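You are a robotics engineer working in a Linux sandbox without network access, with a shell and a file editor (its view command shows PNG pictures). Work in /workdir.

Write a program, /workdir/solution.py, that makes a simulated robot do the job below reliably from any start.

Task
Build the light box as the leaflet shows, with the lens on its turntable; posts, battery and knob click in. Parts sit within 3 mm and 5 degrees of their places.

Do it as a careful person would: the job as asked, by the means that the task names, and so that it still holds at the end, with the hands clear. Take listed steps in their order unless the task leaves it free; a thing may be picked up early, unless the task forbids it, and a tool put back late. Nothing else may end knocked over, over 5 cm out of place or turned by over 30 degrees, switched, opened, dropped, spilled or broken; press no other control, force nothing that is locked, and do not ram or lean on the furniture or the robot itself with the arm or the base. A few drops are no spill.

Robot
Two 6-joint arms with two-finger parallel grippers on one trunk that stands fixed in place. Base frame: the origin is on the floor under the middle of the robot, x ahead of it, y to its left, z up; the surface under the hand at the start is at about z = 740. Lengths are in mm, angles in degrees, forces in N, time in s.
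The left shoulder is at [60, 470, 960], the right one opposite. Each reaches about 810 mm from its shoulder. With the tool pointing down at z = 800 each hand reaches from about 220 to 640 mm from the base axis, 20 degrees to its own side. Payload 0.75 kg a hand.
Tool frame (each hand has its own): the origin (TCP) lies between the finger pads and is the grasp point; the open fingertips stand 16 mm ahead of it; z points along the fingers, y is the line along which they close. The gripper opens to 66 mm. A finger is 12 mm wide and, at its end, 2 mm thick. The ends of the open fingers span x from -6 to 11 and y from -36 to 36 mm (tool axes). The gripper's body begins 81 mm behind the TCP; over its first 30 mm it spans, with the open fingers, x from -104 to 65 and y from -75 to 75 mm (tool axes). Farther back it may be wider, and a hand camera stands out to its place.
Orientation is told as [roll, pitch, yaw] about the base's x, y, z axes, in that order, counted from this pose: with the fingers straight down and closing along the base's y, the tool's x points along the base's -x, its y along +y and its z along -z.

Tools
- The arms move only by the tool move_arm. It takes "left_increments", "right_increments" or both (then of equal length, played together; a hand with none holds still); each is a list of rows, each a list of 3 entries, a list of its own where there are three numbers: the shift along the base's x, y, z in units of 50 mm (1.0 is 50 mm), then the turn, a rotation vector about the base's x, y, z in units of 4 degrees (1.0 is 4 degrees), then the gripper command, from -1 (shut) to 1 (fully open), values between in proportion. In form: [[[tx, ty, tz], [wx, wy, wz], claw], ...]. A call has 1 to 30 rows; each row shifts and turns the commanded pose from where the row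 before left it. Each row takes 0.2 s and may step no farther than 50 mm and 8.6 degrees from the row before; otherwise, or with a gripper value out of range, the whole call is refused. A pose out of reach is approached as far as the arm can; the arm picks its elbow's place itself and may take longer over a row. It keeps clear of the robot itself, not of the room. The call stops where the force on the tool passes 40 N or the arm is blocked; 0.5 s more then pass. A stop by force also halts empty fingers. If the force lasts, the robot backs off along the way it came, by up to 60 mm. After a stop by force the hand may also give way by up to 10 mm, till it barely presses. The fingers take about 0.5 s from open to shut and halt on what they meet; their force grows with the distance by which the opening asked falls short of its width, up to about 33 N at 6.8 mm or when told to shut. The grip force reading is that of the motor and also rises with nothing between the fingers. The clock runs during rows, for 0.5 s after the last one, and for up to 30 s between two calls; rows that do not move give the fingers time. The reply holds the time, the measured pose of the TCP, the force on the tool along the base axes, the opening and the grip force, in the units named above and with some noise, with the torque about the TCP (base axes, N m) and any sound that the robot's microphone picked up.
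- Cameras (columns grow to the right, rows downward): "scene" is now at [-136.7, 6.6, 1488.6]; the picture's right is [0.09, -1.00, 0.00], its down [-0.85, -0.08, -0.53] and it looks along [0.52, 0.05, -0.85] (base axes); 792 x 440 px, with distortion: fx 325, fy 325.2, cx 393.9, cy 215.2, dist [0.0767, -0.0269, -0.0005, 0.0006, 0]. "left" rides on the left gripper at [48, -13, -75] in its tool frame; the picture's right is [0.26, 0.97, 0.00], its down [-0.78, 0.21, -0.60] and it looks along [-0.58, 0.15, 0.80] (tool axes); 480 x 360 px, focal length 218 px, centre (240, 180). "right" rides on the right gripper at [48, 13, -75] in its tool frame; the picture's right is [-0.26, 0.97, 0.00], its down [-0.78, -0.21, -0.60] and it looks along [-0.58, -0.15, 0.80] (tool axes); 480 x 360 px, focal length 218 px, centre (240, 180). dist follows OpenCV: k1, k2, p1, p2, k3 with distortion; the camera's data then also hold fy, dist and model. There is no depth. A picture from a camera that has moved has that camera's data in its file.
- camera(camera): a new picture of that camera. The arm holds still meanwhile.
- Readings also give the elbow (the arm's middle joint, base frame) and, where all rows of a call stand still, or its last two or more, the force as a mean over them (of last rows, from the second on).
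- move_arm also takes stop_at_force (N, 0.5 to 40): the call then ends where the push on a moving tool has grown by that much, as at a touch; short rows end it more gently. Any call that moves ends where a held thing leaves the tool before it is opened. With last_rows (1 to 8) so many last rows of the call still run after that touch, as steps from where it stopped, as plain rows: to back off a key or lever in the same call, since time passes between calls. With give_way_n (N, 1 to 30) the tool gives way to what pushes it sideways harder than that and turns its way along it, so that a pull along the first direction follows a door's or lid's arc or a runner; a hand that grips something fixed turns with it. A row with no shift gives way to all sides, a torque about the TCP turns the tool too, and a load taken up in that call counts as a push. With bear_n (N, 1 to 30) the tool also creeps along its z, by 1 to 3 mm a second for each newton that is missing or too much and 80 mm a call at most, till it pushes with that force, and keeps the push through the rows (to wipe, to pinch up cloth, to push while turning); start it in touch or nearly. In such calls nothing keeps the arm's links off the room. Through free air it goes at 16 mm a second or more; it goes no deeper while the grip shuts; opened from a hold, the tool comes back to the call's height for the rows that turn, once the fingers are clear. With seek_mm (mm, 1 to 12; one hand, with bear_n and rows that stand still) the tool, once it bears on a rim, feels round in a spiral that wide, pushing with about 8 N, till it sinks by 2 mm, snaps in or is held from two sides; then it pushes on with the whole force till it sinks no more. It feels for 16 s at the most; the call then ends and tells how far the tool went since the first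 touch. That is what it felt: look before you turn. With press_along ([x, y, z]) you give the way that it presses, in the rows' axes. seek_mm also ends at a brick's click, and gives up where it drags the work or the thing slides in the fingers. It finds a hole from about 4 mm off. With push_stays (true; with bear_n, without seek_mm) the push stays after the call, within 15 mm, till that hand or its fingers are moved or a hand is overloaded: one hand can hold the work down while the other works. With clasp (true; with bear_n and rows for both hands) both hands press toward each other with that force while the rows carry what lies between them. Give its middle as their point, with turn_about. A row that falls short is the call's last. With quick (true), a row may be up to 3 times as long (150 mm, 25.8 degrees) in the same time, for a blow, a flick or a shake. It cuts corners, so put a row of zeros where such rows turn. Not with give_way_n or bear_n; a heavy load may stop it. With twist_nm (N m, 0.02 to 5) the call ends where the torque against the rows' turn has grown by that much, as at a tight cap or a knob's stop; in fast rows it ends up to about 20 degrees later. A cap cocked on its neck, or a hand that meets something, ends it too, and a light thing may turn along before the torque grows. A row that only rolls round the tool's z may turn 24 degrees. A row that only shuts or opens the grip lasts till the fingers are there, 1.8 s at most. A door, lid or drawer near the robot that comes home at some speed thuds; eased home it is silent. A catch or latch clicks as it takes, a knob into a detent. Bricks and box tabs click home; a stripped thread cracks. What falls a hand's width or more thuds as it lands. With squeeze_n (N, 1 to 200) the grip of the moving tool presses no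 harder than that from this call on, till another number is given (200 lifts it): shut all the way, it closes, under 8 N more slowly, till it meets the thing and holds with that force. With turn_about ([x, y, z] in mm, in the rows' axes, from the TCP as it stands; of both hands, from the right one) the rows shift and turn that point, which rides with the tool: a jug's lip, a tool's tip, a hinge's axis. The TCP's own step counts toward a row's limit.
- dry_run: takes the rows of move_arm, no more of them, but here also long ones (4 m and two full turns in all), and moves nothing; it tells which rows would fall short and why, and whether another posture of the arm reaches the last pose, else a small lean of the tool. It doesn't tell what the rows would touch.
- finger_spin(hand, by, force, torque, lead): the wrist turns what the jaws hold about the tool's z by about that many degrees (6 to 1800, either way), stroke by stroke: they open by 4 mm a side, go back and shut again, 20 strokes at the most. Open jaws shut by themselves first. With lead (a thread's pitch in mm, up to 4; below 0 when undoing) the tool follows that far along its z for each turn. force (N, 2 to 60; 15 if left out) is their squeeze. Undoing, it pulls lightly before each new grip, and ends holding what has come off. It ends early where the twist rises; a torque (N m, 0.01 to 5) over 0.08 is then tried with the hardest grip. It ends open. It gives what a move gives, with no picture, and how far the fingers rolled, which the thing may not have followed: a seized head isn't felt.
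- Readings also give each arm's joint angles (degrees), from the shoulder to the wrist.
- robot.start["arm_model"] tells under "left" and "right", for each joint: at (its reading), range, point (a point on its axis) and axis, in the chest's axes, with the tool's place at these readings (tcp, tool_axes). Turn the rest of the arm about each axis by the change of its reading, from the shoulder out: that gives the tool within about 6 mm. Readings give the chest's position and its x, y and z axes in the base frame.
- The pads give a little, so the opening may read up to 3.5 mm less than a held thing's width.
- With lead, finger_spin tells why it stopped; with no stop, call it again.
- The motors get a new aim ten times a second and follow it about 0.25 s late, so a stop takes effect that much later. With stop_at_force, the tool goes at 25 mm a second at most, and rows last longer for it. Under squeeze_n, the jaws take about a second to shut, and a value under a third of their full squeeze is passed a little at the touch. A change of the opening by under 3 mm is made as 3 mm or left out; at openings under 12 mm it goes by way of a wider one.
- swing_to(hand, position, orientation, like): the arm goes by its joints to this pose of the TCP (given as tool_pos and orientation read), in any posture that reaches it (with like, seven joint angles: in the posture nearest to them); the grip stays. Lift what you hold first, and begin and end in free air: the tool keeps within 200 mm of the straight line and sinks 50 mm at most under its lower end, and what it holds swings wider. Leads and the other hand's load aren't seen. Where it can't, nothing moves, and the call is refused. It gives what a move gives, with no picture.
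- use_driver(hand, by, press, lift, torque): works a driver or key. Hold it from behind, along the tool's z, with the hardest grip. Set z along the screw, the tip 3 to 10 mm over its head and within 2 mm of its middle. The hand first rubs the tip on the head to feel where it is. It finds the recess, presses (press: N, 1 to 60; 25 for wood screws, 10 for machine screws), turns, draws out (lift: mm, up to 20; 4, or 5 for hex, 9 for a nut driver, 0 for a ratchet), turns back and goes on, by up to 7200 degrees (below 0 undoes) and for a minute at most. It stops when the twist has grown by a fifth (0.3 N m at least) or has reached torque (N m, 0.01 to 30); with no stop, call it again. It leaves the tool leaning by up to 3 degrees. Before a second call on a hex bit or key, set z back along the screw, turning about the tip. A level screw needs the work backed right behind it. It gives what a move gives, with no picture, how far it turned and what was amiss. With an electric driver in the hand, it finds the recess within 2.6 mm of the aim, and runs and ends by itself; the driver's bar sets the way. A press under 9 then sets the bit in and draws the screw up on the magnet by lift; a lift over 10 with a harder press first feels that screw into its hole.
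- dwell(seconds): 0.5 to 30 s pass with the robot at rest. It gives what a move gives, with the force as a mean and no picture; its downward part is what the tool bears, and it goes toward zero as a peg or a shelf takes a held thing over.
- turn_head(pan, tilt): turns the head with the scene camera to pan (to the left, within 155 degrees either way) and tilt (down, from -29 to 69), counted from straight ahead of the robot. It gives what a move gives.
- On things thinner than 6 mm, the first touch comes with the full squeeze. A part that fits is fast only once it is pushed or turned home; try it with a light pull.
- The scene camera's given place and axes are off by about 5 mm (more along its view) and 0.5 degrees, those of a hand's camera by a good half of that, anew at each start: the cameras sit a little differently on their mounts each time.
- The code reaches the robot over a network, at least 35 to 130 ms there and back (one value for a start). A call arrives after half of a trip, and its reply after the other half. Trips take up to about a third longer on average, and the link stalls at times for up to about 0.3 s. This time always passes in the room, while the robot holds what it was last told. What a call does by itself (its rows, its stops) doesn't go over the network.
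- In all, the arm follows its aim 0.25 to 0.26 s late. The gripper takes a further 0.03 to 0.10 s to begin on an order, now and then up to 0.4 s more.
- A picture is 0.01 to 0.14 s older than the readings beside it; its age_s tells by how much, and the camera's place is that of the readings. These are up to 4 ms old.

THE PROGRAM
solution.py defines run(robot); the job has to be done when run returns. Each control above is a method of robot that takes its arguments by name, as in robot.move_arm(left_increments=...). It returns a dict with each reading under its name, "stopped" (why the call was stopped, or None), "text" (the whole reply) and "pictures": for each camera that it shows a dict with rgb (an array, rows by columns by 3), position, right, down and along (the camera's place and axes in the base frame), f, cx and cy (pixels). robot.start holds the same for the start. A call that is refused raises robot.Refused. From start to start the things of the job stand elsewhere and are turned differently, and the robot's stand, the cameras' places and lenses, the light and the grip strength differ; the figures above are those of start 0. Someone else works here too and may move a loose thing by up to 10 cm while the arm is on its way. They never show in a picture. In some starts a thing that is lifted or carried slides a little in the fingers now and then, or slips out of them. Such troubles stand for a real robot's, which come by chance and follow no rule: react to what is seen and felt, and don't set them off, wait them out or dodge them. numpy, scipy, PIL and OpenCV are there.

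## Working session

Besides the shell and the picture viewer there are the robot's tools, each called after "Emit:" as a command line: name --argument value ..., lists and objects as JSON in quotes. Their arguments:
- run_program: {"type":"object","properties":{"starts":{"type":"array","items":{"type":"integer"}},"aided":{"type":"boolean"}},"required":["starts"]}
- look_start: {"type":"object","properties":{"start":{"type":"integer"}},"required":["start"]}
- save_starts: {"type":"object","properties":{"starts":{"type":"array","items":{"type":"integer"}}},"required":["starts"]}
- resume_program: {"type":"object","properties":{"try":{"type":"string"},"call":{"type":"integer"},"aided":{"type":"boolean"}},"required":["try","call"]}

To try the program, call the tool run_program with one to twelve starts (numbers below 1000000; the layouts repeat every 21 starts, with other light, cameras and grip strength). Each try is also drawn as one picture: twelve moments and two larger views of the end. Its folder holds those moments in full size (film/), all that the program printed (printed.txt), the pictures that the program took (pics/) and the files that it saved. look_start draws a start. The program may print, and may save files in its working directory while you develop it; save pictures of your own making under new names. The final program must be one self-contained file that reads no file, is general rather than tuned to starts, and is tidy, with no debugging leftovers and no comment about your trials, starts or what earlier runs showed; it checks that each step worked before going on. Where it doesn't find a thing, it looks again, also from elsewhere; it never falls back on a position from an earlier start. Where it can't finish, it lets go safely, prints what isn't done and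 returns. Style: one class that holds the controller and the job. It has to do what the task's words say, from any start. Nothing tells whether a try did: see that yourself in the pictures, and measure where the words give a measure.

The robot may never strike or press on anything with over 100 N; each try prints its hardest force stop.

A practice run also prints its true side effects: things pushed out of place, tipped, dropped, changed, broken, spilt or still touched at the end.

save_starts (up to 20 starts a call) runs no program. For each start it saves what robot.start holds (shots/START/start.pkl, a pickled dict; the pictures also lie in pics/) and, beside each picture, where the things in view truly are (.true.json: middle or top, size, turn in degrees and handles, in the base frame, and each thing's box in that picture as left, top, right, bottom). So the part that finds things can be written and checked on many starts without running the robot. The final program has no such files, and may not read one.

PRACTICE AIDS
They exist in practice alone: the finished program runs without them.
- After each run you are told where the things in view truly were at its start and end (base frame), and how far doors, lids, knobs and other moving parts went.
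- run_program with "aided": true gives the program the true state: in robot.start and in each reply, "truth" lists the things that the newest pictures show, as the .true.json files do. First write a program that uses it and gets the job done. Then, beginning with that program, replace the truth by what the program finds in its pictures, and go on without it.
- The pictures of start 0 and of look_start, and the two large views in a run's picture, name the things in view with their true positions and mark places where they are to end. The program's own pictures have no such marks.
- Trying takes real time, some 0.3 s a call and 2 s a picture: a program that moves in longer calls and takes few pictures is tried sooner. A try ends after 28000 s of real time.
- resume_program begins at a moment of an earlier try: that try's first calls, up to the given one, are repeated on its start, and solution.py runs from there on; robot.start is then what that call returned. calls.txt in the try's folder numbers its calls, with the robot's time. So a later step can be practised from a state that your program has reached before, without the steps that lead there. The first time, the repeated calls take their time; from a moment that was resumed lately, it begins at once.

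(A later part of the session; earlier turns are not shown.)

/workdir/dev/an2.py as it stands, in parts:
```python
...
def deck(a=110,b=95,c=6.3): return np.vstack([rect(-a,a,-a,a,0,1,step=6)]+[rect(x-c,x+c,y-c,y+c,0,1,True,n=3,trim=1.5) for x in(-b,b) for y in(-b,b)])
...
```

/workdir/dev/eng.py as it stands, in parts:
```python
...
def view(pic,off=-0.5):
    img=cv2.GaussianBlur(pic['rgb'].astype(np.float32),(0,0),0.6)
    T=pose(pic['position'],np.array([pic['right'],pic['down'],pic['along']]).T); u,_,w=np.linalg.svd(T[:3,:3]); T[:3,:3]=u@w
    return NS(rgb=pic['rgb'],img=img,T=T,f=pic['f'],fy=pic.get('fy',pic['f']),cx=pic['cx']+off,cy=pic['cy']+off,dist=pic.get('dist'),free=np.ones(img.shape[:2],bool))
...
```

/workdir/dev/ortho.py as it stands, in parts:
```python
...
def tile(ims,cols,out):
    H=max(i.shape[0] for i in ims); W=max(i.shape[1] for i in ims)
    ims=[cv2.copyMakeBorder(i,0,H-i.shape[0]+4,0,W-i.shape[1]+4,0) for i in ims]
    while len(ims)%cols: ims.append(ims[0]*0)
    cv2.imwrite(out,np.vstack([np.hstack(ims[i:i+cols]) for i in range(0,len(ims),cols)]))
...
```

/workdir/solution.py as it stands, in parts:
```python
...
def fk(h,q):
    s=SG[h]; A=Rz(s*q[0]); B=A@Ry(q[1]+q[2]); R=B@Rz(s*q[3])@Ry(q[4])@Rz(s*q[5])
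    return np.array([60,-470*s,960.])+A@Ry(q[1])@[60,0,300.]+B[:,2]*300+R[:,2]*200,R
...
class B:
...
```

View /workdir/pics/a.png

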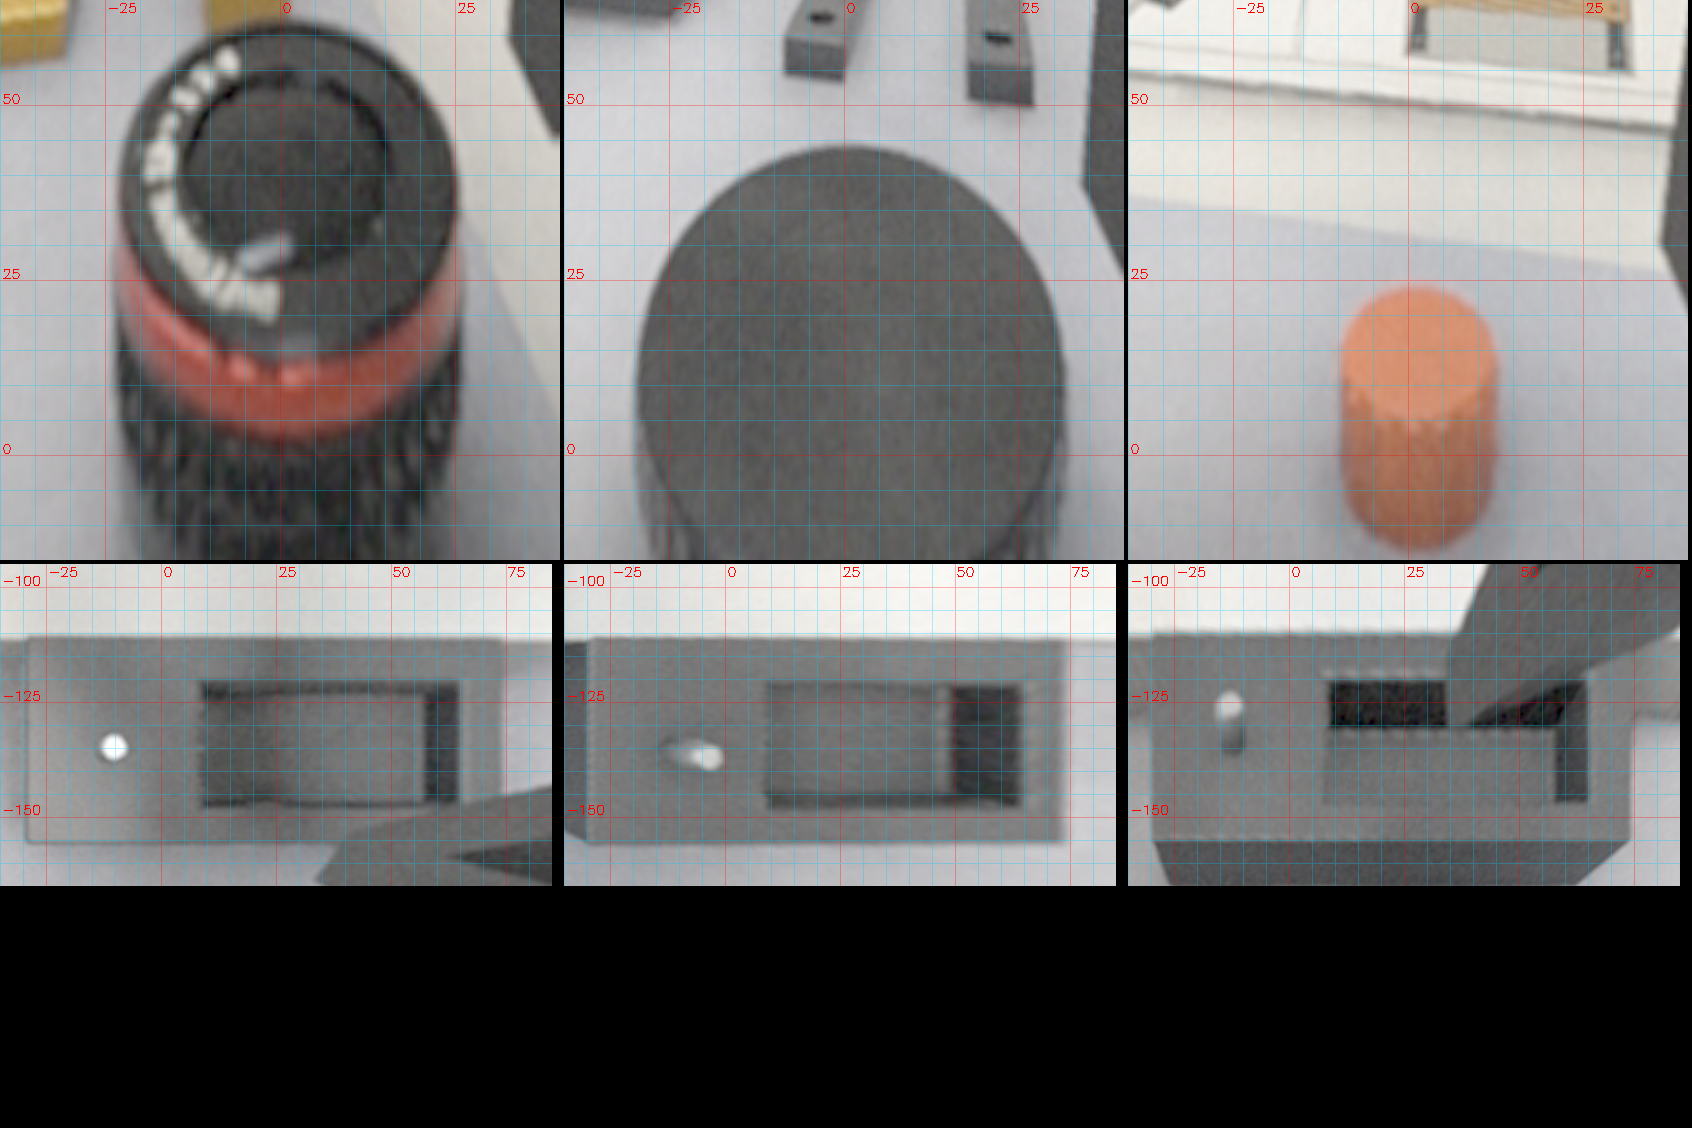

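```bash
cd /workdir
mkdir -p src; cat > src/1_geometry.py <<'E'
"""Builds the light box in the leaflet's order.

Every thing is a model with edges and solids. A Kalman filter fits the edges to the pictures and so
finds the parts, their seat in the fingers and the arms' own errors. Grips, viewpoints and paths are
searched against the solids. Lengths are in mm, angles in degrees, forces in N.
"""
from types import SimpleNamespace as Record

import cv2
import numpy as np
from scipy.optimize import linprog
from scipy.spatial.transform import Rotation

# ---------------------------------------------------------------- frames

X, Y, Z = np.eye(3)
RAD = np.pi / 180


def frame(position=(0, 0, 0), axes=np.eye(3)):
    position, axes = np.asarray(position, float), np.asarray(axes, float)
    T = np.zeros(np.broadcast_shapes(position.shape[:-1], axes.shape[:-2]) + (4, 4))
    T[..., :3, :3], T[..., :3, 3], T[..., 3, 3] = axes, position, 1
    return T


def shift(x=0, y=0, z=0):
    return frame(np.stack(np.broadcast_arrays(x, y, z), -1))


def spin(axis, angle):
    K = np.cross(np.eye(3), axis)
    angle = np.asarray(angle, float)[..., None, None] * RAD
    return frame(axes=np.eye(3) + np.sin(angle) * K + (1 - np.cos(angle)) * (K @ K))


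def twist(step):
    """The frame that a shift and a rotation vector (six numbers) lead to."""
    step = np.asarray(step, float)
    return frame(step[..., :3], Rotation.from_rotvec(step[..., 3:] * RAD).as_matrix())


def untwist(T):
    return np.concatenate([T[..., :3, 3], Rotation.from_matrix(T[..., :3, :3]).as_rotvec() / RAD], -1)


def inv(T):
    back = np.swapaxes(T[..., :3, :3], -1, -2)
    return frame(-(back @ T[..., :3, 3:])[..., 0], back)


def put(T, points):
    return np.asarray(points, float) @ np.swapaxes(T[..., :3, :3], -1, -2) + T[..., None, :3, 3]


def adjoint(T):
    """Carries a small step of the frame T into the frame in which T is given."""
    R = T[:3, :3]
    return np.block([[R, np.cross(np.eye(3), T[:3, 3]) @ R * RAD], [np.zeros((3, 3)), R]])


def norm(v):
    return np.linalg.norm(v, axis=-1)


def unit(v):
    v = np.asarray(v, float)
    return v / np.maximum(norm(v), 1e-9)[..., None]


def dot(a, b):
    return np.sum(a * b, -1)


def grid(*ranges):
    return np.stack(np.meshgrid(*ranges, indexing="ij"), -1).reshape(-1, len(ranges)).astype(float)


def each(A, B):
    """All products of a frame of A and a frame of B."""
    return (A.reshape(-1, 1, 4, 4) @ B.reshape(1, -1, 4, 4)).reshape(-1, 4, 4)


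def pointing(azimuth, tilt, roll=0):
    """Tool axes with the fingers tilted from straight down toward an azimuth."""
    return spin(Z, azimuth) @ spin(Y, 180 - np.asarray(tilt, float)) @ spin(Z, roll)


# ---------------------------------------------------------------- the robot

UPPER_ARM, FOREARM, HAND = np.hypot(60, 300), 300.0, 200.0
ELBOW_KINK = np.arctan2(60, 300) / RAD
LOWEST_JOINTS = np.array([-60, -90, 20, -168, 13, -168])
HIGHEST_JOINTS = np.array([150, 66, 160, 168, 116, 168])
JOINT_AXES = (Z, Y, Y, Z, Y, Z)
LEVERS = np.array([9, 9, 7, 3.5, 4, 2.5])  # mm that a degree of each joint moves the hand
SLACK = np.array([0.17, 0.7, 0.42, 0.12, 0.2, 0.15])  # half the band in which friction holds a joint
STIFFNESS = np.array([8, 4.5, 6.5, 2, 2.2, 1])  # N m per degree
WIDEST = 66.0
PAD = np.array([3.5, 0, 9])  # middle between the pads, in the tool frame
STAND_OFF = 45.0


def links(side, q):
    """The frames of the six joints; the last one is the tool's."""
    waist = shift(60, -470 * side, 960) @ spin(Z, side * q[..., 0])
    shoulder = waist @ spin(Y, q[..., 1])
    elbow = shoulder @ shift(60, 0, 300) @ spin(Y, q[..., 2])
    roll = elbow @ shift(z=FOREARM) @ spin(Z, side * q[..., 3])
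    wrist = roll @ spin(Y, q[..., 4])
    return waist, shoulder, elbow, roll, wrist, wrist @ spin(Z, side * q[..., 5]) @ shift(z=HAND)


def joints_for(side, T):
    """Joint angles for tool frames; out of reach they are those of the stretched arm."""
    wrist = T[..., :3, 3] - HAND * T[..., :3, 2] - [60, -470 * side, 960]
    reach = np.clip(norm(wrist), 20, UPPER_ARM + FOREARM - 1e-3)
    azimuth = np.arctan2(wrist[..., 1], wrist[..., 0]) / RAD
    pitch = np.arctan2(norm(wrist[..., :2]), wrist[..., 2]) / RAD
    lift = np.arccos((UPPER_ARM**2 + reach**2 - FOREARM**2) / (2 * UPPER_ARM * reach)) / RAD
    bend = np.arccos((reach**2 - UPPER_ARM**2 - FOREARM**2) / (2 * UPPER_ARM * FOREARM)) / RAD
    M = spin(Y, lift - pitch - bend) @ spin(Z, -azimuth) @ T
    return np.stack([side * azimuth, pitch - lift - ELBOW_KINK, bend + ELBOW_KINK,
                     side * np.arctan2(M[..., 1, 2], M[..., 0, 2]) / RAD,
                     np.arccos(np.clip(M[..., 2, 2], -1, 1)) / RAD,
                     side * np.arctan2(M[..., 2, 1], -M[..., 2, 0]) / RAD], -1)


def joint_steps(side, q, into):
    """The step of the frame `into` that a degree of each joint makes, as columns."""
    back = inv(into)
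    return np.stack([adjoint(back @ link)[:, 3:] @ axis * (side if axis is Z else 1)
                     for link, axis in zip(links(side, q), JOINT_AXES)], 1)


def camera_mount(side):
    axes = [[-0.2561 * side, -0.7759, -0.5767], [0.9666, -0.2055 * side, -0.1528 * side], [0, -0.5965, 0.8026]]
    return frame([48.3, 12.8 * side, -74.5], Rotation.from_matrix(axes).as_matrix())


def hand_balls(side):
    """Balls that fill the shut hand: x, y, z, radius, and the way that each goes as it opens."""
    balls = []
    for z in (15, 10.5, 4, -4, -14, -27, -43, -60):
        back = (16.5 - z) / 66
        radius = 1 + 12 * back
        balls += [(x, way * (6 * back + radius), z, radius, way)
                  for x in (-1 - 24 * back + radius, 9 + 13 * back - radius) for way in (-1, 1)]
    balls += [(17, 20 * way, -66, 17, way) for way in (-1, 1)]
    balls += [(x, y, -96, 23, 0) for x in (-19, 6) for y in (-58, -20, 20, 58)]
    balls += [(52, 13 * side, -84, 20, 0), (32, 0, -100, 17, 0), (-55, 0, -115, 27, 0), (-85, 0, -108, 30, 0),
              (-100, 0, -128, 31, 0), (0, 0, -130, 34, 0), (0, 0, -165, 38, 0), (0, 0, -200, 42, 0)]
    return np.array(balls, float)


# Corners of a finger, y counted outward from its pad: the tip, the two long edges, the root.
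FINGER = np.array([(8.7, 0.36, 17.1), (-1, 0, 15.9), (-25.9, 6.8, -52.1), (20, 28.4, -42.7)])
FINGER_ROOT = np.array([(33, 8, -54), (33, 40, -54), (-35, 9, -78), (-20, 50, -78), (20, 5, -66)])


def finger_edges(gap):
    rows = []
    for way in (-1, 1):
        corners = (FINGER + [0, gap / 2, 0]) * [1, way, 1]
        inside = corners.mean(0) + [0, 10 * way, -10]
        for a, b, count, first, last in ((0, 1, 4, 0.2, 0.8), (1, 2, 14, 0.05, 0.9), (0, 3, 10, 0.04, 0.6)):
            along = unit(corners[b] - corners[a])
            for point in np.linspace(corners[a], corners[b], 101)[np.linspace(100 * first, 100 * last, count, dtype=int)]:
                rows.append(np.r_[point, along, along, unit(point - inside), DARKER])
    return np.array(rows)


# ---------------------------------------------------------------- shapes
# An edge row is a point, its tangent, the normals of the two faces that meet there, and a mark:
# the first face is brighter or darker than what lies beyond, either may be, or the surface is curved
# and shows an edge only in outline. A solid is a middle, half sizes, and whether it is round.

BRIGHTER, DARKER, PLAIN, CURVED = 1, -1, 0, 2


def line(a, b, face, beyond, mark=PLAIN, step=5.0):
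    a, b = np.array(a, float), np.array(b, float)
    count = max(3, round(norm(b - a) / step))
    points = a + (b - a) * (np.arange(count)[:, None] + 1) / (count + 1)
    return np.hstack([points, np.tile(np.r_[unit(b - a), face, beyond, mark], (count, 1))])


def rim(x0, x1, y0, y1, z, face=Z, mark=PLAIN, hole=False, step=5.0):
    corners = [(x0, y0, z), (x1, y0, z), (x1, y1, z), (x0, y1, z), (x0, y0, z)]
    return np.vstack([line(a, b, face, -out if hole else out, mark, step)
                      for a, b, out in zip(corners, corners[1:], (-Y, X, Y, -X))])


def box_edges(x, y, z0, z1, step=5.0):
    uprights = [line((a * x, b * y, z0), (a * x, b * y, z1), a * X, b * Y, step=step) for a in (-1, 1) for b in (-1, 1)]
    return np.vstack([rim(-x, x, -y, y, z1, step=step), rim(-x, x, -y, y, z0, -Z, step=step)] + uprights)


def circle(radius, z, face=Z, mark=PLAIN, hole=False, x=0, y=0):
    count = int(np.clip(2.5 * radius, 10, 48))
    turns = spin(Z, np.arange(count) * 360 / count)
    out, along = turns[:, :3, 0], turns[:, :3, 1]
    return np.hstack([out * radius + [x, y, z], along, np.tile(face, (count, 1)), -out if hole else out,
                      np.full((count, 1), mark)])


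def barrel(radius, z0, z1, x=0, y=0):
    rows = []
    for turn in spin(Z, np.arange(0, 360, 15)):
        out, along = turn[:3, 0], turn[:3, 1] * np.tan(7.5 * RAD)
        foot = out * radius + [x, y, 0]
        rows.append(line(foot + z0 * Z, foot + z1 * Z, unit(out + along), unit(out - along), CURVED, 3))
    return np.vstack(rows)


def moved(T, edges):
    turned = [edges[:, k:k + 3] @ T[:3, :3].T for k in (3, 6, 9)]
    return np.hstack([put(T, edges[:, :3])] + turned + [edges[:, 12:]])


def block(x0, x1, y0, y1, z0, z1):
    return (x0 + x1) / 2, (y0 + y1) / 2, (z0 + z1) / 2, (x1 - x0) / 2, (y1 - y0) / 2, (z1 - z0) / 2, 0


def drum(radius, z0, z1, x=0, y=0):
    return x, y, (z0 + z1) / 2, radius, radius, (z1 - z0) / 2, 1


def filling(solids):
    """Balls (x, y, z, radius) that roughly fill solids."""
    balls = []
    for solid in solids:
        half, least = solid[3:6], solid[3:6].min()
        ranges = [np.linspace(least - h, h - least, 1 + int(np.ceil((h - least) / 10))) for h in half]
        centres = grid(*ranges)
        if solid[6]:
            centres[:, :2] *= np.minimum(1, (half[0] - least) / np.maximum(norm(centres[:, :2]), 1e-6))[:, None]
        balls.append(np.c_[centres + solid[:3], np.full(len(centres), 1.15 * least)])
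    return np.vstack(balls)


def arrange(placed):
    """Packs (frame, solids) pairs for the distance and ray tests."""
    back = inv(np.concatenate([T @ frame(solids[:, :3]) for T, solids in placed])).astype(np.float32)
    sizes = np.vstack([solids for _, solids in placed]).astype(np.float32)
    return Record(axes=back[:, :3, :3].transpose(1, 2, 0), origin=back[:, :3, 3].T, half=sizes[:, 3:6].T,
                  round=sizes[:, 6] > 0)


def distance(points, room):
    """From each point to the nearest solid; negative inside."""
    flat = points.reshape(-1, 3).astype(np.float32)
    nearest = np.empty(len(flat))
    for at in range(0, len(flat), 2000):
        x, y, z = (np.abs(flat[at:at + 2000] @ axes + origin) for axes, origin in zip(room.axes, room.origin))
        x[:, room.round] = np.hypot(x[:, room.round], y[:, room.round])
        y[:, room.round] = 0
        x, y, z = x - room.half[0], y - room.half[1], z - room.half[2]
        inside = np.minimum(np.maximum(np.maximum(x, y), z).min(1), 0)
        outside = np.maximum(x, 0)**2 + np.maximum(y, 0)**2 + np.maximum(z, 0)**2
        nearest[at:at + 2000] = np.sqrt(outside.min(1)) + inside
    return nearest.reshape(points.shape[:-1])


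def hidden(eyes, points, room, balls):
    """Whether solids or balls stand between eyes and points."""
    eyes, points = np.broadcast_arrays(eyes, points)
    shape = points.shape[:-1]
    start, ray = points.reshape(-1, 3), (eyes - points).reshape(-1, 3)
    length, ray = norm(ray)[:, None], unit(ray)
    o = [start @ axes + origin for axes, origin in zip(room.axes, room.origin)]
    d = [ray @ axes + 1e-9 for axes in room.axes]
    half = room.half - 0.4
    enter = [(-np.sign(d[k]) * half[k] - o[k]) / d[k] for k in range(3)]
    leave = [(np.sign(d[k]) * half[k] - o[k]) / d[k] for k in range(3)]
    a, b = d[0]**2 + d[1]**2, o[0] * d[0] + o[1] * d[1]
    chord = np.sqrt(np.maximum(b * b - a * (o[0]**2 + o[1]**2 - half[0]**2), 0))
    first = np.maximum(np.where(room.round, (-b - chord) / a, np.maximum(enter[0], enter[1])), enter[2])
    last = np.minimum(np.where(room.round, (-b + chord) / a, np.minimum(leave[0], leave[1])), leave[2])
    behind = ((first < last) & (first > 0) & (first < length)).any(1)
    along = ray @ balls[:, :3].T - dot(ray, start)[:, None]
    apart = dot(balls[:, :3], balls[:, :3]) - 2 * start @ balls[:, :3].T + dot(start, start)[:, None] - along**2
    behind |= ((along > 0) & (along < length) & (apart < balls[:, 3]**2)).any(1)
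    return behind.reshape(shape)


E
cat > src/2_kit.py <<'E'
# ---------------------------------------------------------------- the kit
# The deck's frame lies on its top at the centre pin, x toward the leaflet. A part's frame lies at its
# foot, z up as it is built in.

TABLE_TOP, BOARD_TOP = -28.0, -20.0
SPAN, POST_HEIGHT, RAIL_HEIGHT, TURNTABLE_HEIGHT = 95.0, 140.0, 12.0, 24.0
SHAFT, POCKET = (-11.0, -134.0, 0.0), (37.0, -134.0, -11.0)
CORNERS = [(SPAN, -SPAN), (SPAN, SPAN), (-SPAN, -SPAN), (-SPAN, SPAN)]
DECK_SOLIDS = np.array([
    block(-160, 200, -400, 400, -60, BOARD_TOP), block(-110, 110, -110, 110, -40, 0),
    block(-29, 74, -155, -100, -40, 0), block(-121, -89, 144, 366, -40, -2), block(-3, 13, 181, 339, -40, 5),
    block(107, 123, 181, 339, -40, 5), drum(3.5, -5, 13), drum(3, -5, 10, *SHAFT[:2])])
DECK_EDGES = np.vstack(
    [rim(-110, 110, -110, 110, 0, mark=BRIGHTER, step=6)]
    + [rim(x - 6.3, x + 6.3, y - 6.3, y + 6.3, 0, mark=BRIGHTER, hole=True) for x, y in CORNERS]
    + [line((-29, -155, 0), (74, -155, 0), Z, -Y), line((-29, -155, 0), (-29, -112, 0), Z, -X),
       line((74, -155, 0), (74, -112, 0), Z, X)])
LEAFLET = shift(222, 0, TABLE_TOP) @ spin(Y, 27), np.array([block(0, 60, -300, 320, 0, 330)])
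SURROUNDINGS = np.array([block(-500, 1500, -1200, 1200, 500, 740)]
                        + [drum(r, 700, top, 60, y) for r, top in ((130, 830), (60, 980)) for y in (-470, 470)])


def pinches(points, closing, width, cost):
    """Grips at points of a part, closing along one of its axes and coming from all round that axis."""
    across = frame(axes=np.c_[np.cross(closing, -Z if closing is not Z else X), closing, -Z if closing is not Z else X])
    turns = np.concatenate([across, across @ spin(Z, 180)]).reshape(2, 4, 4)
    frames = each(frame(points), each(turns, spin(Y, np.arange(0, 360, 7.5)))) @ frame(-PAD)
    return frames, np.full(len(frames), float(width)), cost(put(frames, [PAD])[:, 0], frames[:, :3, 2])


def kind(name, solids, edges, grips, turns, tint=(0, 0, 0), **traits):
    """A sort of part. `turns` is how many ways round its z it fits."""
    solids = np.array(solids, float)
    frames, widths, costs = (np.concatenate(column) for column in zip(*grips))
    balls = hand_balls(1)
    balls[:, 3] += np.where(balls[:, 4] == 0, 5, -0.5)
    points = put(frames, balls[:, :3] + (widths[:, None] / 2 * balls[:, 4])[..., None] * Y)
    keep = (distance(points, arrange([(frame(), solids)])) > balls[:, 3]).all(1)
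    if turns > 1:
        keep &= frames[:, :3, 1].sum(1) > 0
    defaults = dict(colour=None, clicks=False, set_down=False, rise=25.0, rests=[frame()])
    return Record(name=name, solids=solids, edges=np.vstack(edges), balls=filling(solids), tint=unit(tint),
                  grips=frames[keep], widths=widths[keep], costs=costs[keep], middle=solids[0, :3],
                  turns=spin(Z, np.arange(turns) * 360 / turns), **{**defaults, **traits})


def slant(direction):
    return np.arccos(np.clip(-direction[:, 2], -1, 1)) / RAD


def post_edges():
    side = [line((10, 10, 0), (10, 10, POST_HEIGHT), X, Y), line((6, 6, -15), (6, 6, 0), X, Y, step=3),
            line((6, -5, -16), (6, 5, -16), -Z, X, step=3)]
    for way in (-1, 1):
        side += [line((10, 2.6 * way, 0), (10, 2.6 * way, POST_HEIGHT), X, -way * Y, BRIGHTER, 10),
                 line((10, 2.6 * way, 0), (10, 10 * way, 0), -Z, X),
                 line((10, 2.6 * way, POST_HEIGHT), (10, 10 * way, POST_HEIGHT), Z, X)]
    return [moved(turn, np.vstack(side)) for turn in spin(Z, [0, 90, 180, 270])]


def beam(name, half_length, half_width, height, pins, **traits):
    holes = [circle(4.25, height, mark=BRIGHTER, hole=True, x=x) for x in (-SPAN, SPAN)]
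    return kind(name, [block(-half_length, half_length, -half_width, half_width, 0, height)]
                + [drum(3, height - 1, height + 11, x) for x in pins],
                [box_edges(half_length, half_width, 0, height)] + holes,
                [pinches(grid(np.arange(-84, 85, 12), [0], [10]), Y, 2 * half_width,
                         lambda at, way: (at[:, 0] / 35)**2 + (slant(way) / 60)**2)], 2, entry=11.0, **traits)


def panel(name, **traits):
    points = np.vstack([grid(np.arange(-72, 73, 12), [0], [125]), grid([-77, 77], [0], [35, 65, 95])])
    return kind(name, [block(-89, 89, -1.5, 1.5, 0, 137)], [box_edges(89, 1.5, 0, 137, 6)],
                [pinches(points, Y, 3, lambda at, way: (at[:, 0] / 40)**2 + (slant(way) / 70)**2)], 2,
                entry=POST_HEIGHT, rise=150.0, **traits)


TURNTABLE = kind("turntable", [drum(29, 12, 24), drum(20, 0, 13)],
                 [circle(29, 24), circle(29, 12, -Z), barrel(29, 12, 24), circle(20, 0, -Z), barrel(20, 0, 12)],
                 [pinches([(0, 0, 19)], Y, 58, lambda at, way: (slant(way) / 40)**2)], 24,
                 colour="dark", entry=13.0, set_down=True)
LENS = kind("lens", [drum(24.4, 0, 46)], [circle(24, 46), barrel(24.4, 16, 43)],
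            [pinches([(0, 0, 28), (0, 0, 36)], Y, 49, lambda at, way: (slant(way) / 40)**2)], 24,
            colour="red ring", entry=0.0, set_down=True)
KNOB = kind("knob", [drum(11, 0, 18)], [circle(11, 18), circle(11, 0, -Z), barrel(11, 0, 18)],
            [pinches([(0, 0, 12)], Y, 22, lambda at, way: (slant(way) / 40)**2)], 24, (1, -0.3, -0.7),
            colour="orange", entry=10.0, clicks=True, set_down=True)
BATTERY = kind("battery", [block(-28, 28, -13, 13, 0, 64)], [box_edges(28, 13, 0, 64, 4)],
               [pinches(grid([0], [0, -4], [18, 32, 46]), X, 56, lambda at, way: (at[:, 2] / 16 - 2)**2 - at[:, 1] / 4),
                pinches(grid([0], [0], [32, 50]), Y, 26, lambda at, way: (slant(way) / 60)**2)], 1, (-1, 0.6, -0.4),
               colour="green", entry=11.0, clicks=True, set_down=True, rise=35.0, rests=[spin(X, -90)])
POST = kind("post", [block(-10, 10, -10, 10, 0, POST_HEIGHT), block(-6, 6, -6, 6, -16, 1),
                     drum(3.1, POST_HEIGHT - 1, POST_HEIGHT + 11)], post_edges(),
            [pinches(grid([0], [0], [45, 65, 85, 105, 125]), Y, 20,
                     lambda at, way: ((at[:, 2] - 100) / 50)**2 + ((slant(way) - 50) / 35)**2)], 4,
            entry=16.0, clicks=True, rise=40.0)
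BACKDROP = panel("backdrop", tint=(-1, -0.2, 0.6), colour="blue")
DIFFUSER = panel("diffuser")
RAIL = beam("rail", 106, 9, RAIL_HEIGHT, (-50, 50), tint=(-1, -1, -1), colour="dark")
BAR = beam("light bar", 107, 11, 13, (), tint=(0.6, 0.2, -1), colour="gold")

# The leaflet's steps: a sort of part and its place on the deck.
STEPS = ([(TURNTABLE, frame()), (LENS, shift(z=TURNTABLE_HEIGHT)), (KNOB, frame(SHAFT)), (BATTERY, frame(POCKET))]
         + [(POST, shift(x, y)) for x, y in CORNERS]
         + [(BACKDROP, shift(SPAN) @ spin(Z, 90)), (DIFFUSER, shift(y=-SPAN)), (DIFFUSER, shift(y=SPAN))]
         + [(RAIL, shift(0, y, POST_HEIGHT)) for y in (SPAN, -SPAN)]
         + [(BAR, shift(x, 0, POST_HEIGHT + RAIL_HEIGHT) @ spin(Z, 90)) for x in (50, -50)])
# Where the racks on the work board hold their parts.
RACKED = ([(POST, shift(-105, y, -2)) for y in (165, 225, 285, 345)] + [(BACKDROP, shift(60, 200, -17))]
          + [(DIFFUSER, shift(60, y, -17)) for y in (260, 320)])


def ground(points):
    """Height of table, board, deck or rack under points in the deck's frame."""
    solids = DECK_SOLIDS[DECK_SOLIDS[:, 6] == 0]
    over = (np.abs(points[..., None, :2] - solids[:, :2]) <= solids[:, 3:5]).all(-1)
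    return np.where(over, solids[:, 2] + solids[:, 5], TABLE_TOP).max(-1)


def skin(solids, step=3.0):
    """Points spread through solids, out to their surfaces."""
    points = []
    for solid in solids:
        inner = grid(*[np.linspace(-h, h, 2 + int(2 * h / step)) for h in solid[3:6]])
        if solid[6]:
            inner[:, :2] *= np.minimum(1, solid[3] / np.maximum(norm(inner[:, :2]), 1e-6))[:, None]
        points.append(inner + solid[:3])
    return np.vstack(points)


def settled(sort, T):
    """The pose in which a part comes to rest from T, and whether it lies near a step in the ground."""
    points = put(T, skin(sort.solids))
    points = points[points[:, 2] < points[:, 2].min() + 1]
    middle = put(T, [sort.middle])[0]
    lever = points[:, :2] - middle[:2]
    rise, along_x, along_y = linprog([1, 0, 0], -np.c_[np.ones(len(points)), lever], points[:, 2] - ground(points),
                                     bounds=[(None, None), (-0.4, 0.4), (-0.4, 0.4)]).x
    about = frame(np.r_[middle[:2], points[:, 2].min()])
    uneven = np.ptp(ground(points[:, None] + grid([-4, 4], [-4, 4], [0]))) > 0
    return about @ twist([0, 0, rise, along_y / RAD, -along_x / RAD, 0]) @ inv(about) @ T, uneven


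E
cat > src/3_pictures.py <<'E'
# ---------------------------------------------------------------- pictures

HUES = {"orange": (0.72, 0.45), "gold": (0.33, 0.9), "green": (-0.5, 0.3), "blue": (-0.35, -0.35), "red": (0.8, 0.1)}


def project(view, points):
    """Pixels of points in the camera's frame."""
    depth = np.maximum(points[..., 2], 1.0)
    x, y = points[..., 0] / depth, points[..., 1] / depth
    if view.dist is not None:
        k1, k2, p1, p2, k3 = view.dist
        r = np.minimum(x * x + y * y, 2.5)
        gain = 1 + r * (k1 + r * (k2 + r * k3))
        x, y = x * gain + 2 * p1 * x * y + p2 * (r + 2 * x * x), y * gain + p1 * (r + 2 * y * y) + 2 * p2 * x * y
    return np.stack([x, y], -1) * view.focal + view.centre


def sample(image, pixels):
    """The image at pixels of any shape; zero outside it."""
    flat = pixels.reshape(-1, 2).astype(np.float32)
    padded = np.vstack([flat, np.zeros((-len(flat) % 1024 + 1024, 2), np.float32)]).reshape(-1, 1024, 2)
    values = cv2.remap(image, padded, None, cv2.INTER_LINEAR)
    return values.reshape((-1,) + image.shape[2:])[:len(flat)].reshape(pixels.shape[:-1] + image.shape[2:])


def blank_out(mask, pixels):
    hull = cv2.convexHull(np.clip(pixels, -4000, 4000).round().astype(np.int32))
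    cv2.fillConvexPoly(mask, hull, 0)


def facing(eye, edges):
    """Which edge rows show toward an eye, and which of them are outline."""
    toward = unit(eye - edges[:, :3])
    a, b = dot(toward, edges[:, 6:9]), dot(toward, edges[:, 9:12])
    outline = (a > 0) != (b > 0)
    return np.where(edges[:, 12] == CURVED, outline, np.maximum(a, b) > 0.05), outline


def marks(view, T, edges, tint):
    """Pixels of edge rows, the direction across them, and the step in colour expected that way."""
    outline = facing(inv(T)[:3, 3], edges)[1]
    signed = np.abs(edges[:, 12]) == 1
    inward = np.where(signed[:, None], -edges[:, 9:12], -edges[:, 6:9] - edges[:, 9:12])
    pixels, ahead, inner = (project(view, put(T, edges[:, :3] + 0.2 * d)) for d in (0, edges[:, 3:6], inward))
    across = unit(ahead - pixels)[:, ::-1] * [-1, 1]
    across *= np.where(dot(across, inner - pixels) < 0, -1, 1)[:, None]
    return pixels, across, np.where(signed[:, None], edges[:, 12:] * unit([1, 1, 1]), outline[:, None] * tint)


def contrast(difference, expected):
    return np.where(expected.any(-1), dot(difference, expected), norm(difference)) / np.sqrt(3)


def pixel_steps(view, T, points, across):
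    """How far each pixel goes across its edge for a step of the body."""
    pixels = project(view, put(T, points))
    slope = np.stack([dot(project(view, put(T, points + 0.1 * d)) - pixels, across) / 0.1 for d in (X, Y, Z)], 1)
    return np.hstack([slope, np.cross(points, slope) * RAD])


def nearest_steps(view, pixels, across, expected, reach):
    """Offset and strength of the likeliest step in colour within reach of each pixel."""
    offsets = np.arange(-reach - 1, reach + 1.01, 0.5)
    along = across[:, ::-1] * [1, -1]
    where = pixels[:, None] + offsets[:, None] * across[:, None]
    profile = sum(sample(view.image, where + k * along[:, None]) for k in (-1, 0, 1)) / 3
    strength = contrast(profile[:, 2:] - profile[:, :-2], expected[:, None])
    before, here, after = strength[:, :-2], strength[:, 1:-1], strength[:, 2:]
    peaks = (here >= before) & (here > after) & (here > 2)
    merit = np.where(peaks, np.sqrt(np.abs(here)) * np.exp(-0.5 * (offsets[2:-2] / (0.8 * reach))**2), 0)
    best = np.arange(len(pixels)), merit.argmax(1)
    a, b, c = before[best], here[best], after[best]
    found = merit[best] > 0
    return np.where(found, offsets[best[1] + 2] + 0.25 * (a - c) / np.minimum(a - 2 * b + c, -1e-6), 0), b * found


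def search_edges(view, T, edges, tint, cov, random):
    """The step of the body, among those that cov allows, that lays its edges best on the picture."""
    edges = edges[::1 + len(edges) // 90]
    pixels, across, expected = marks(view, T, edges, tint)
    root = np.linalg.cholesky(cov)
    spread = np.sqrt(np.mean(norm(pixel_steps(view, T, edges[:, :3], across) @ root)**2))
    best, scale = np.zeros((1, 6)), 1.3
    while spread * scale > 1.2:
        blur = np.clip(spread * scale / 5, 1, 4)
        image = cv2.GaussianBlur(view.image, (0, 0), blur)
        count = 2500 if spread * scale > 4 else 700
        tries = np.vstack([best, best[random.integers(len(best), size=count)] + scale * random.normal(size=(count, 6))])
        pixels = project(view, put(T @ twist(tries @ root.T), edges[:, :3]))
        step = contrast(sample(image, pixels + blur * across) - sample(image, pixels - blur * across), expected)
        merit = (step / (np.abs(step) + 15) * sample(view.free, pixels)).mean(1) - 0.003 * dot(tries, tries)
        best, scale = tries[np.argsort(-merit)[:12]], scale / 2.5
    return best[0] @ root.T


def fit_edges(view, T, edges, tint, cov, step):
    """Refines a step of the body. Gives it with its covariance and the share of edge rows that were met."""
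    prior = np.linalg.inv(cov)
    for reach in (4, 3, 2, 2):
        now = T @ twist(step)
        pixels, across, expected = marks(view, now, edges, tint)
        offset, strength = nearest_steps(view, pixels, across, expected, reach)
        strength *= sample(view.free, pixels) > 0.99
        J, change = pixel_steps(view, now, edges[:, :3], across), np.zeros(6)
        for width in np.array([0.6, 0.4, 0.25, 0.25]) * reach:
            weight = np.minimum(strength / 10, 1) / (1 + ((offset - J @ change) / width)**2)**2 / 0.7**2
            information = prior + J.T @ (J * weight[:, None])
            change = np.linalg.solve(information, J.T @ (weight * offset) - prior @ step)
        step = untwist(now @ twist(change))
    return step, np.linalg.inv(information), np.mean((strength > 3) & (np.abs(offset - J @ change) < 0.8))


def likeness(view, colour):
    """From 0 to 1, how much each pixel has the colour of a part."""
    brightness = view.image.mean(2)
    bright = view.image[(brightness > np.median(brightness)) & (view.image.max(2) < 250)]
    logs = np.log((view.image + 12) / (np.median(bright, 0) + 12))
    chroma = logs[..., :2] - logs[..., 1:]

    def hue(name):
        aim = np.array(HUES[name])
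        return np.clip(3 * chroma @ aim / dot(aim, aim) - 0.6, 0, 1) * np.clip((unit(chroma) @ unit(aim) - 0.85) / 0.1, 0, 1)

    dark = np.clip(-logs.max(2) / 0.7, 0, 1)
    if colour == "red ring":
        red = hue("red")
        return (np.maximum(dark, red) * cv2.dilate(red, np.ones((view.span, view.span)))).astype(np.float32)
    return (dark if colour == "dark" else hue(colour)).astype(np.float32)


E
cat > /tmp/t.py <<'E'
import time; t=time.time()
exec(open('/workdir/src/1_geometry.py').read()+open('/workdir/src/2_kit.py').read()+open('/workdir/src/3_pictures.py').read())
print(time.time()-t)
for k in (TURNTABLE,LENS,KNOB,BATTERY,POST,BACKDROP,RAIL,BAR): print(k.name,len(k.grips),len(k.edges),len(k.balls),np.round(np.linalg.det(k.grips[:,:3,:3]).min(),2))
q=np.array([30,10,70,20,60,40.]); T=links(-1,q)[-1]; print(joints_for(-1,T)); print(spin(Z,90)[:3,:3].round())
import sys; sys.path.insert(0,'/workdir/dev'); import base; print(base.fk('left',q)[0],T[:3,3])
print(joint_steps(-1,q,T)[:,0], untwist(inv(T)@links(-1,q+[.01,0,0,0,0,0])[-1])*100)
print(untwist(settled(TURNTABLE,shift(-170,0,0))[0]), untwist(settled(BAR,shift(39,-415,0)@spin(Z,13))[0]))
E
python3 /tmp/t.py
```

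```text
0.6418707370758057
turntable 48 336 25 1.0
lens 96 264 4 1.0
knob 48 198 4 1.0
battery 768 144 9 1.0
post 184 304 11 1.0
backdrop 392 224 80 1.0
rail 478 216 26 1.0
light bar 482 220 24 1.0
[30. 10. 70. 20. 60. 40.]
[[ 0. -1.  0.]
 [ 1.  0.  0.]
 [ 0.  0.  1.]]
[ 492.29121805  152.01252022 1154.19585312] [ 492.29121805  152.01252022 1154.19585312]
[ 7.49272265 -5.21225179  2.10210314  0.25314939  0.65211018  0.71461018] [ 7.49316728 -5.21183094  2.10156159  0.25314939  0.65211018  0.71461018]
[-170.            0.          -22.85431338    0.          -14.74130631
    0.        ] [  39.         -415.          -22.45333333    9.08459591   -1.03890491
   12.97246795]
```

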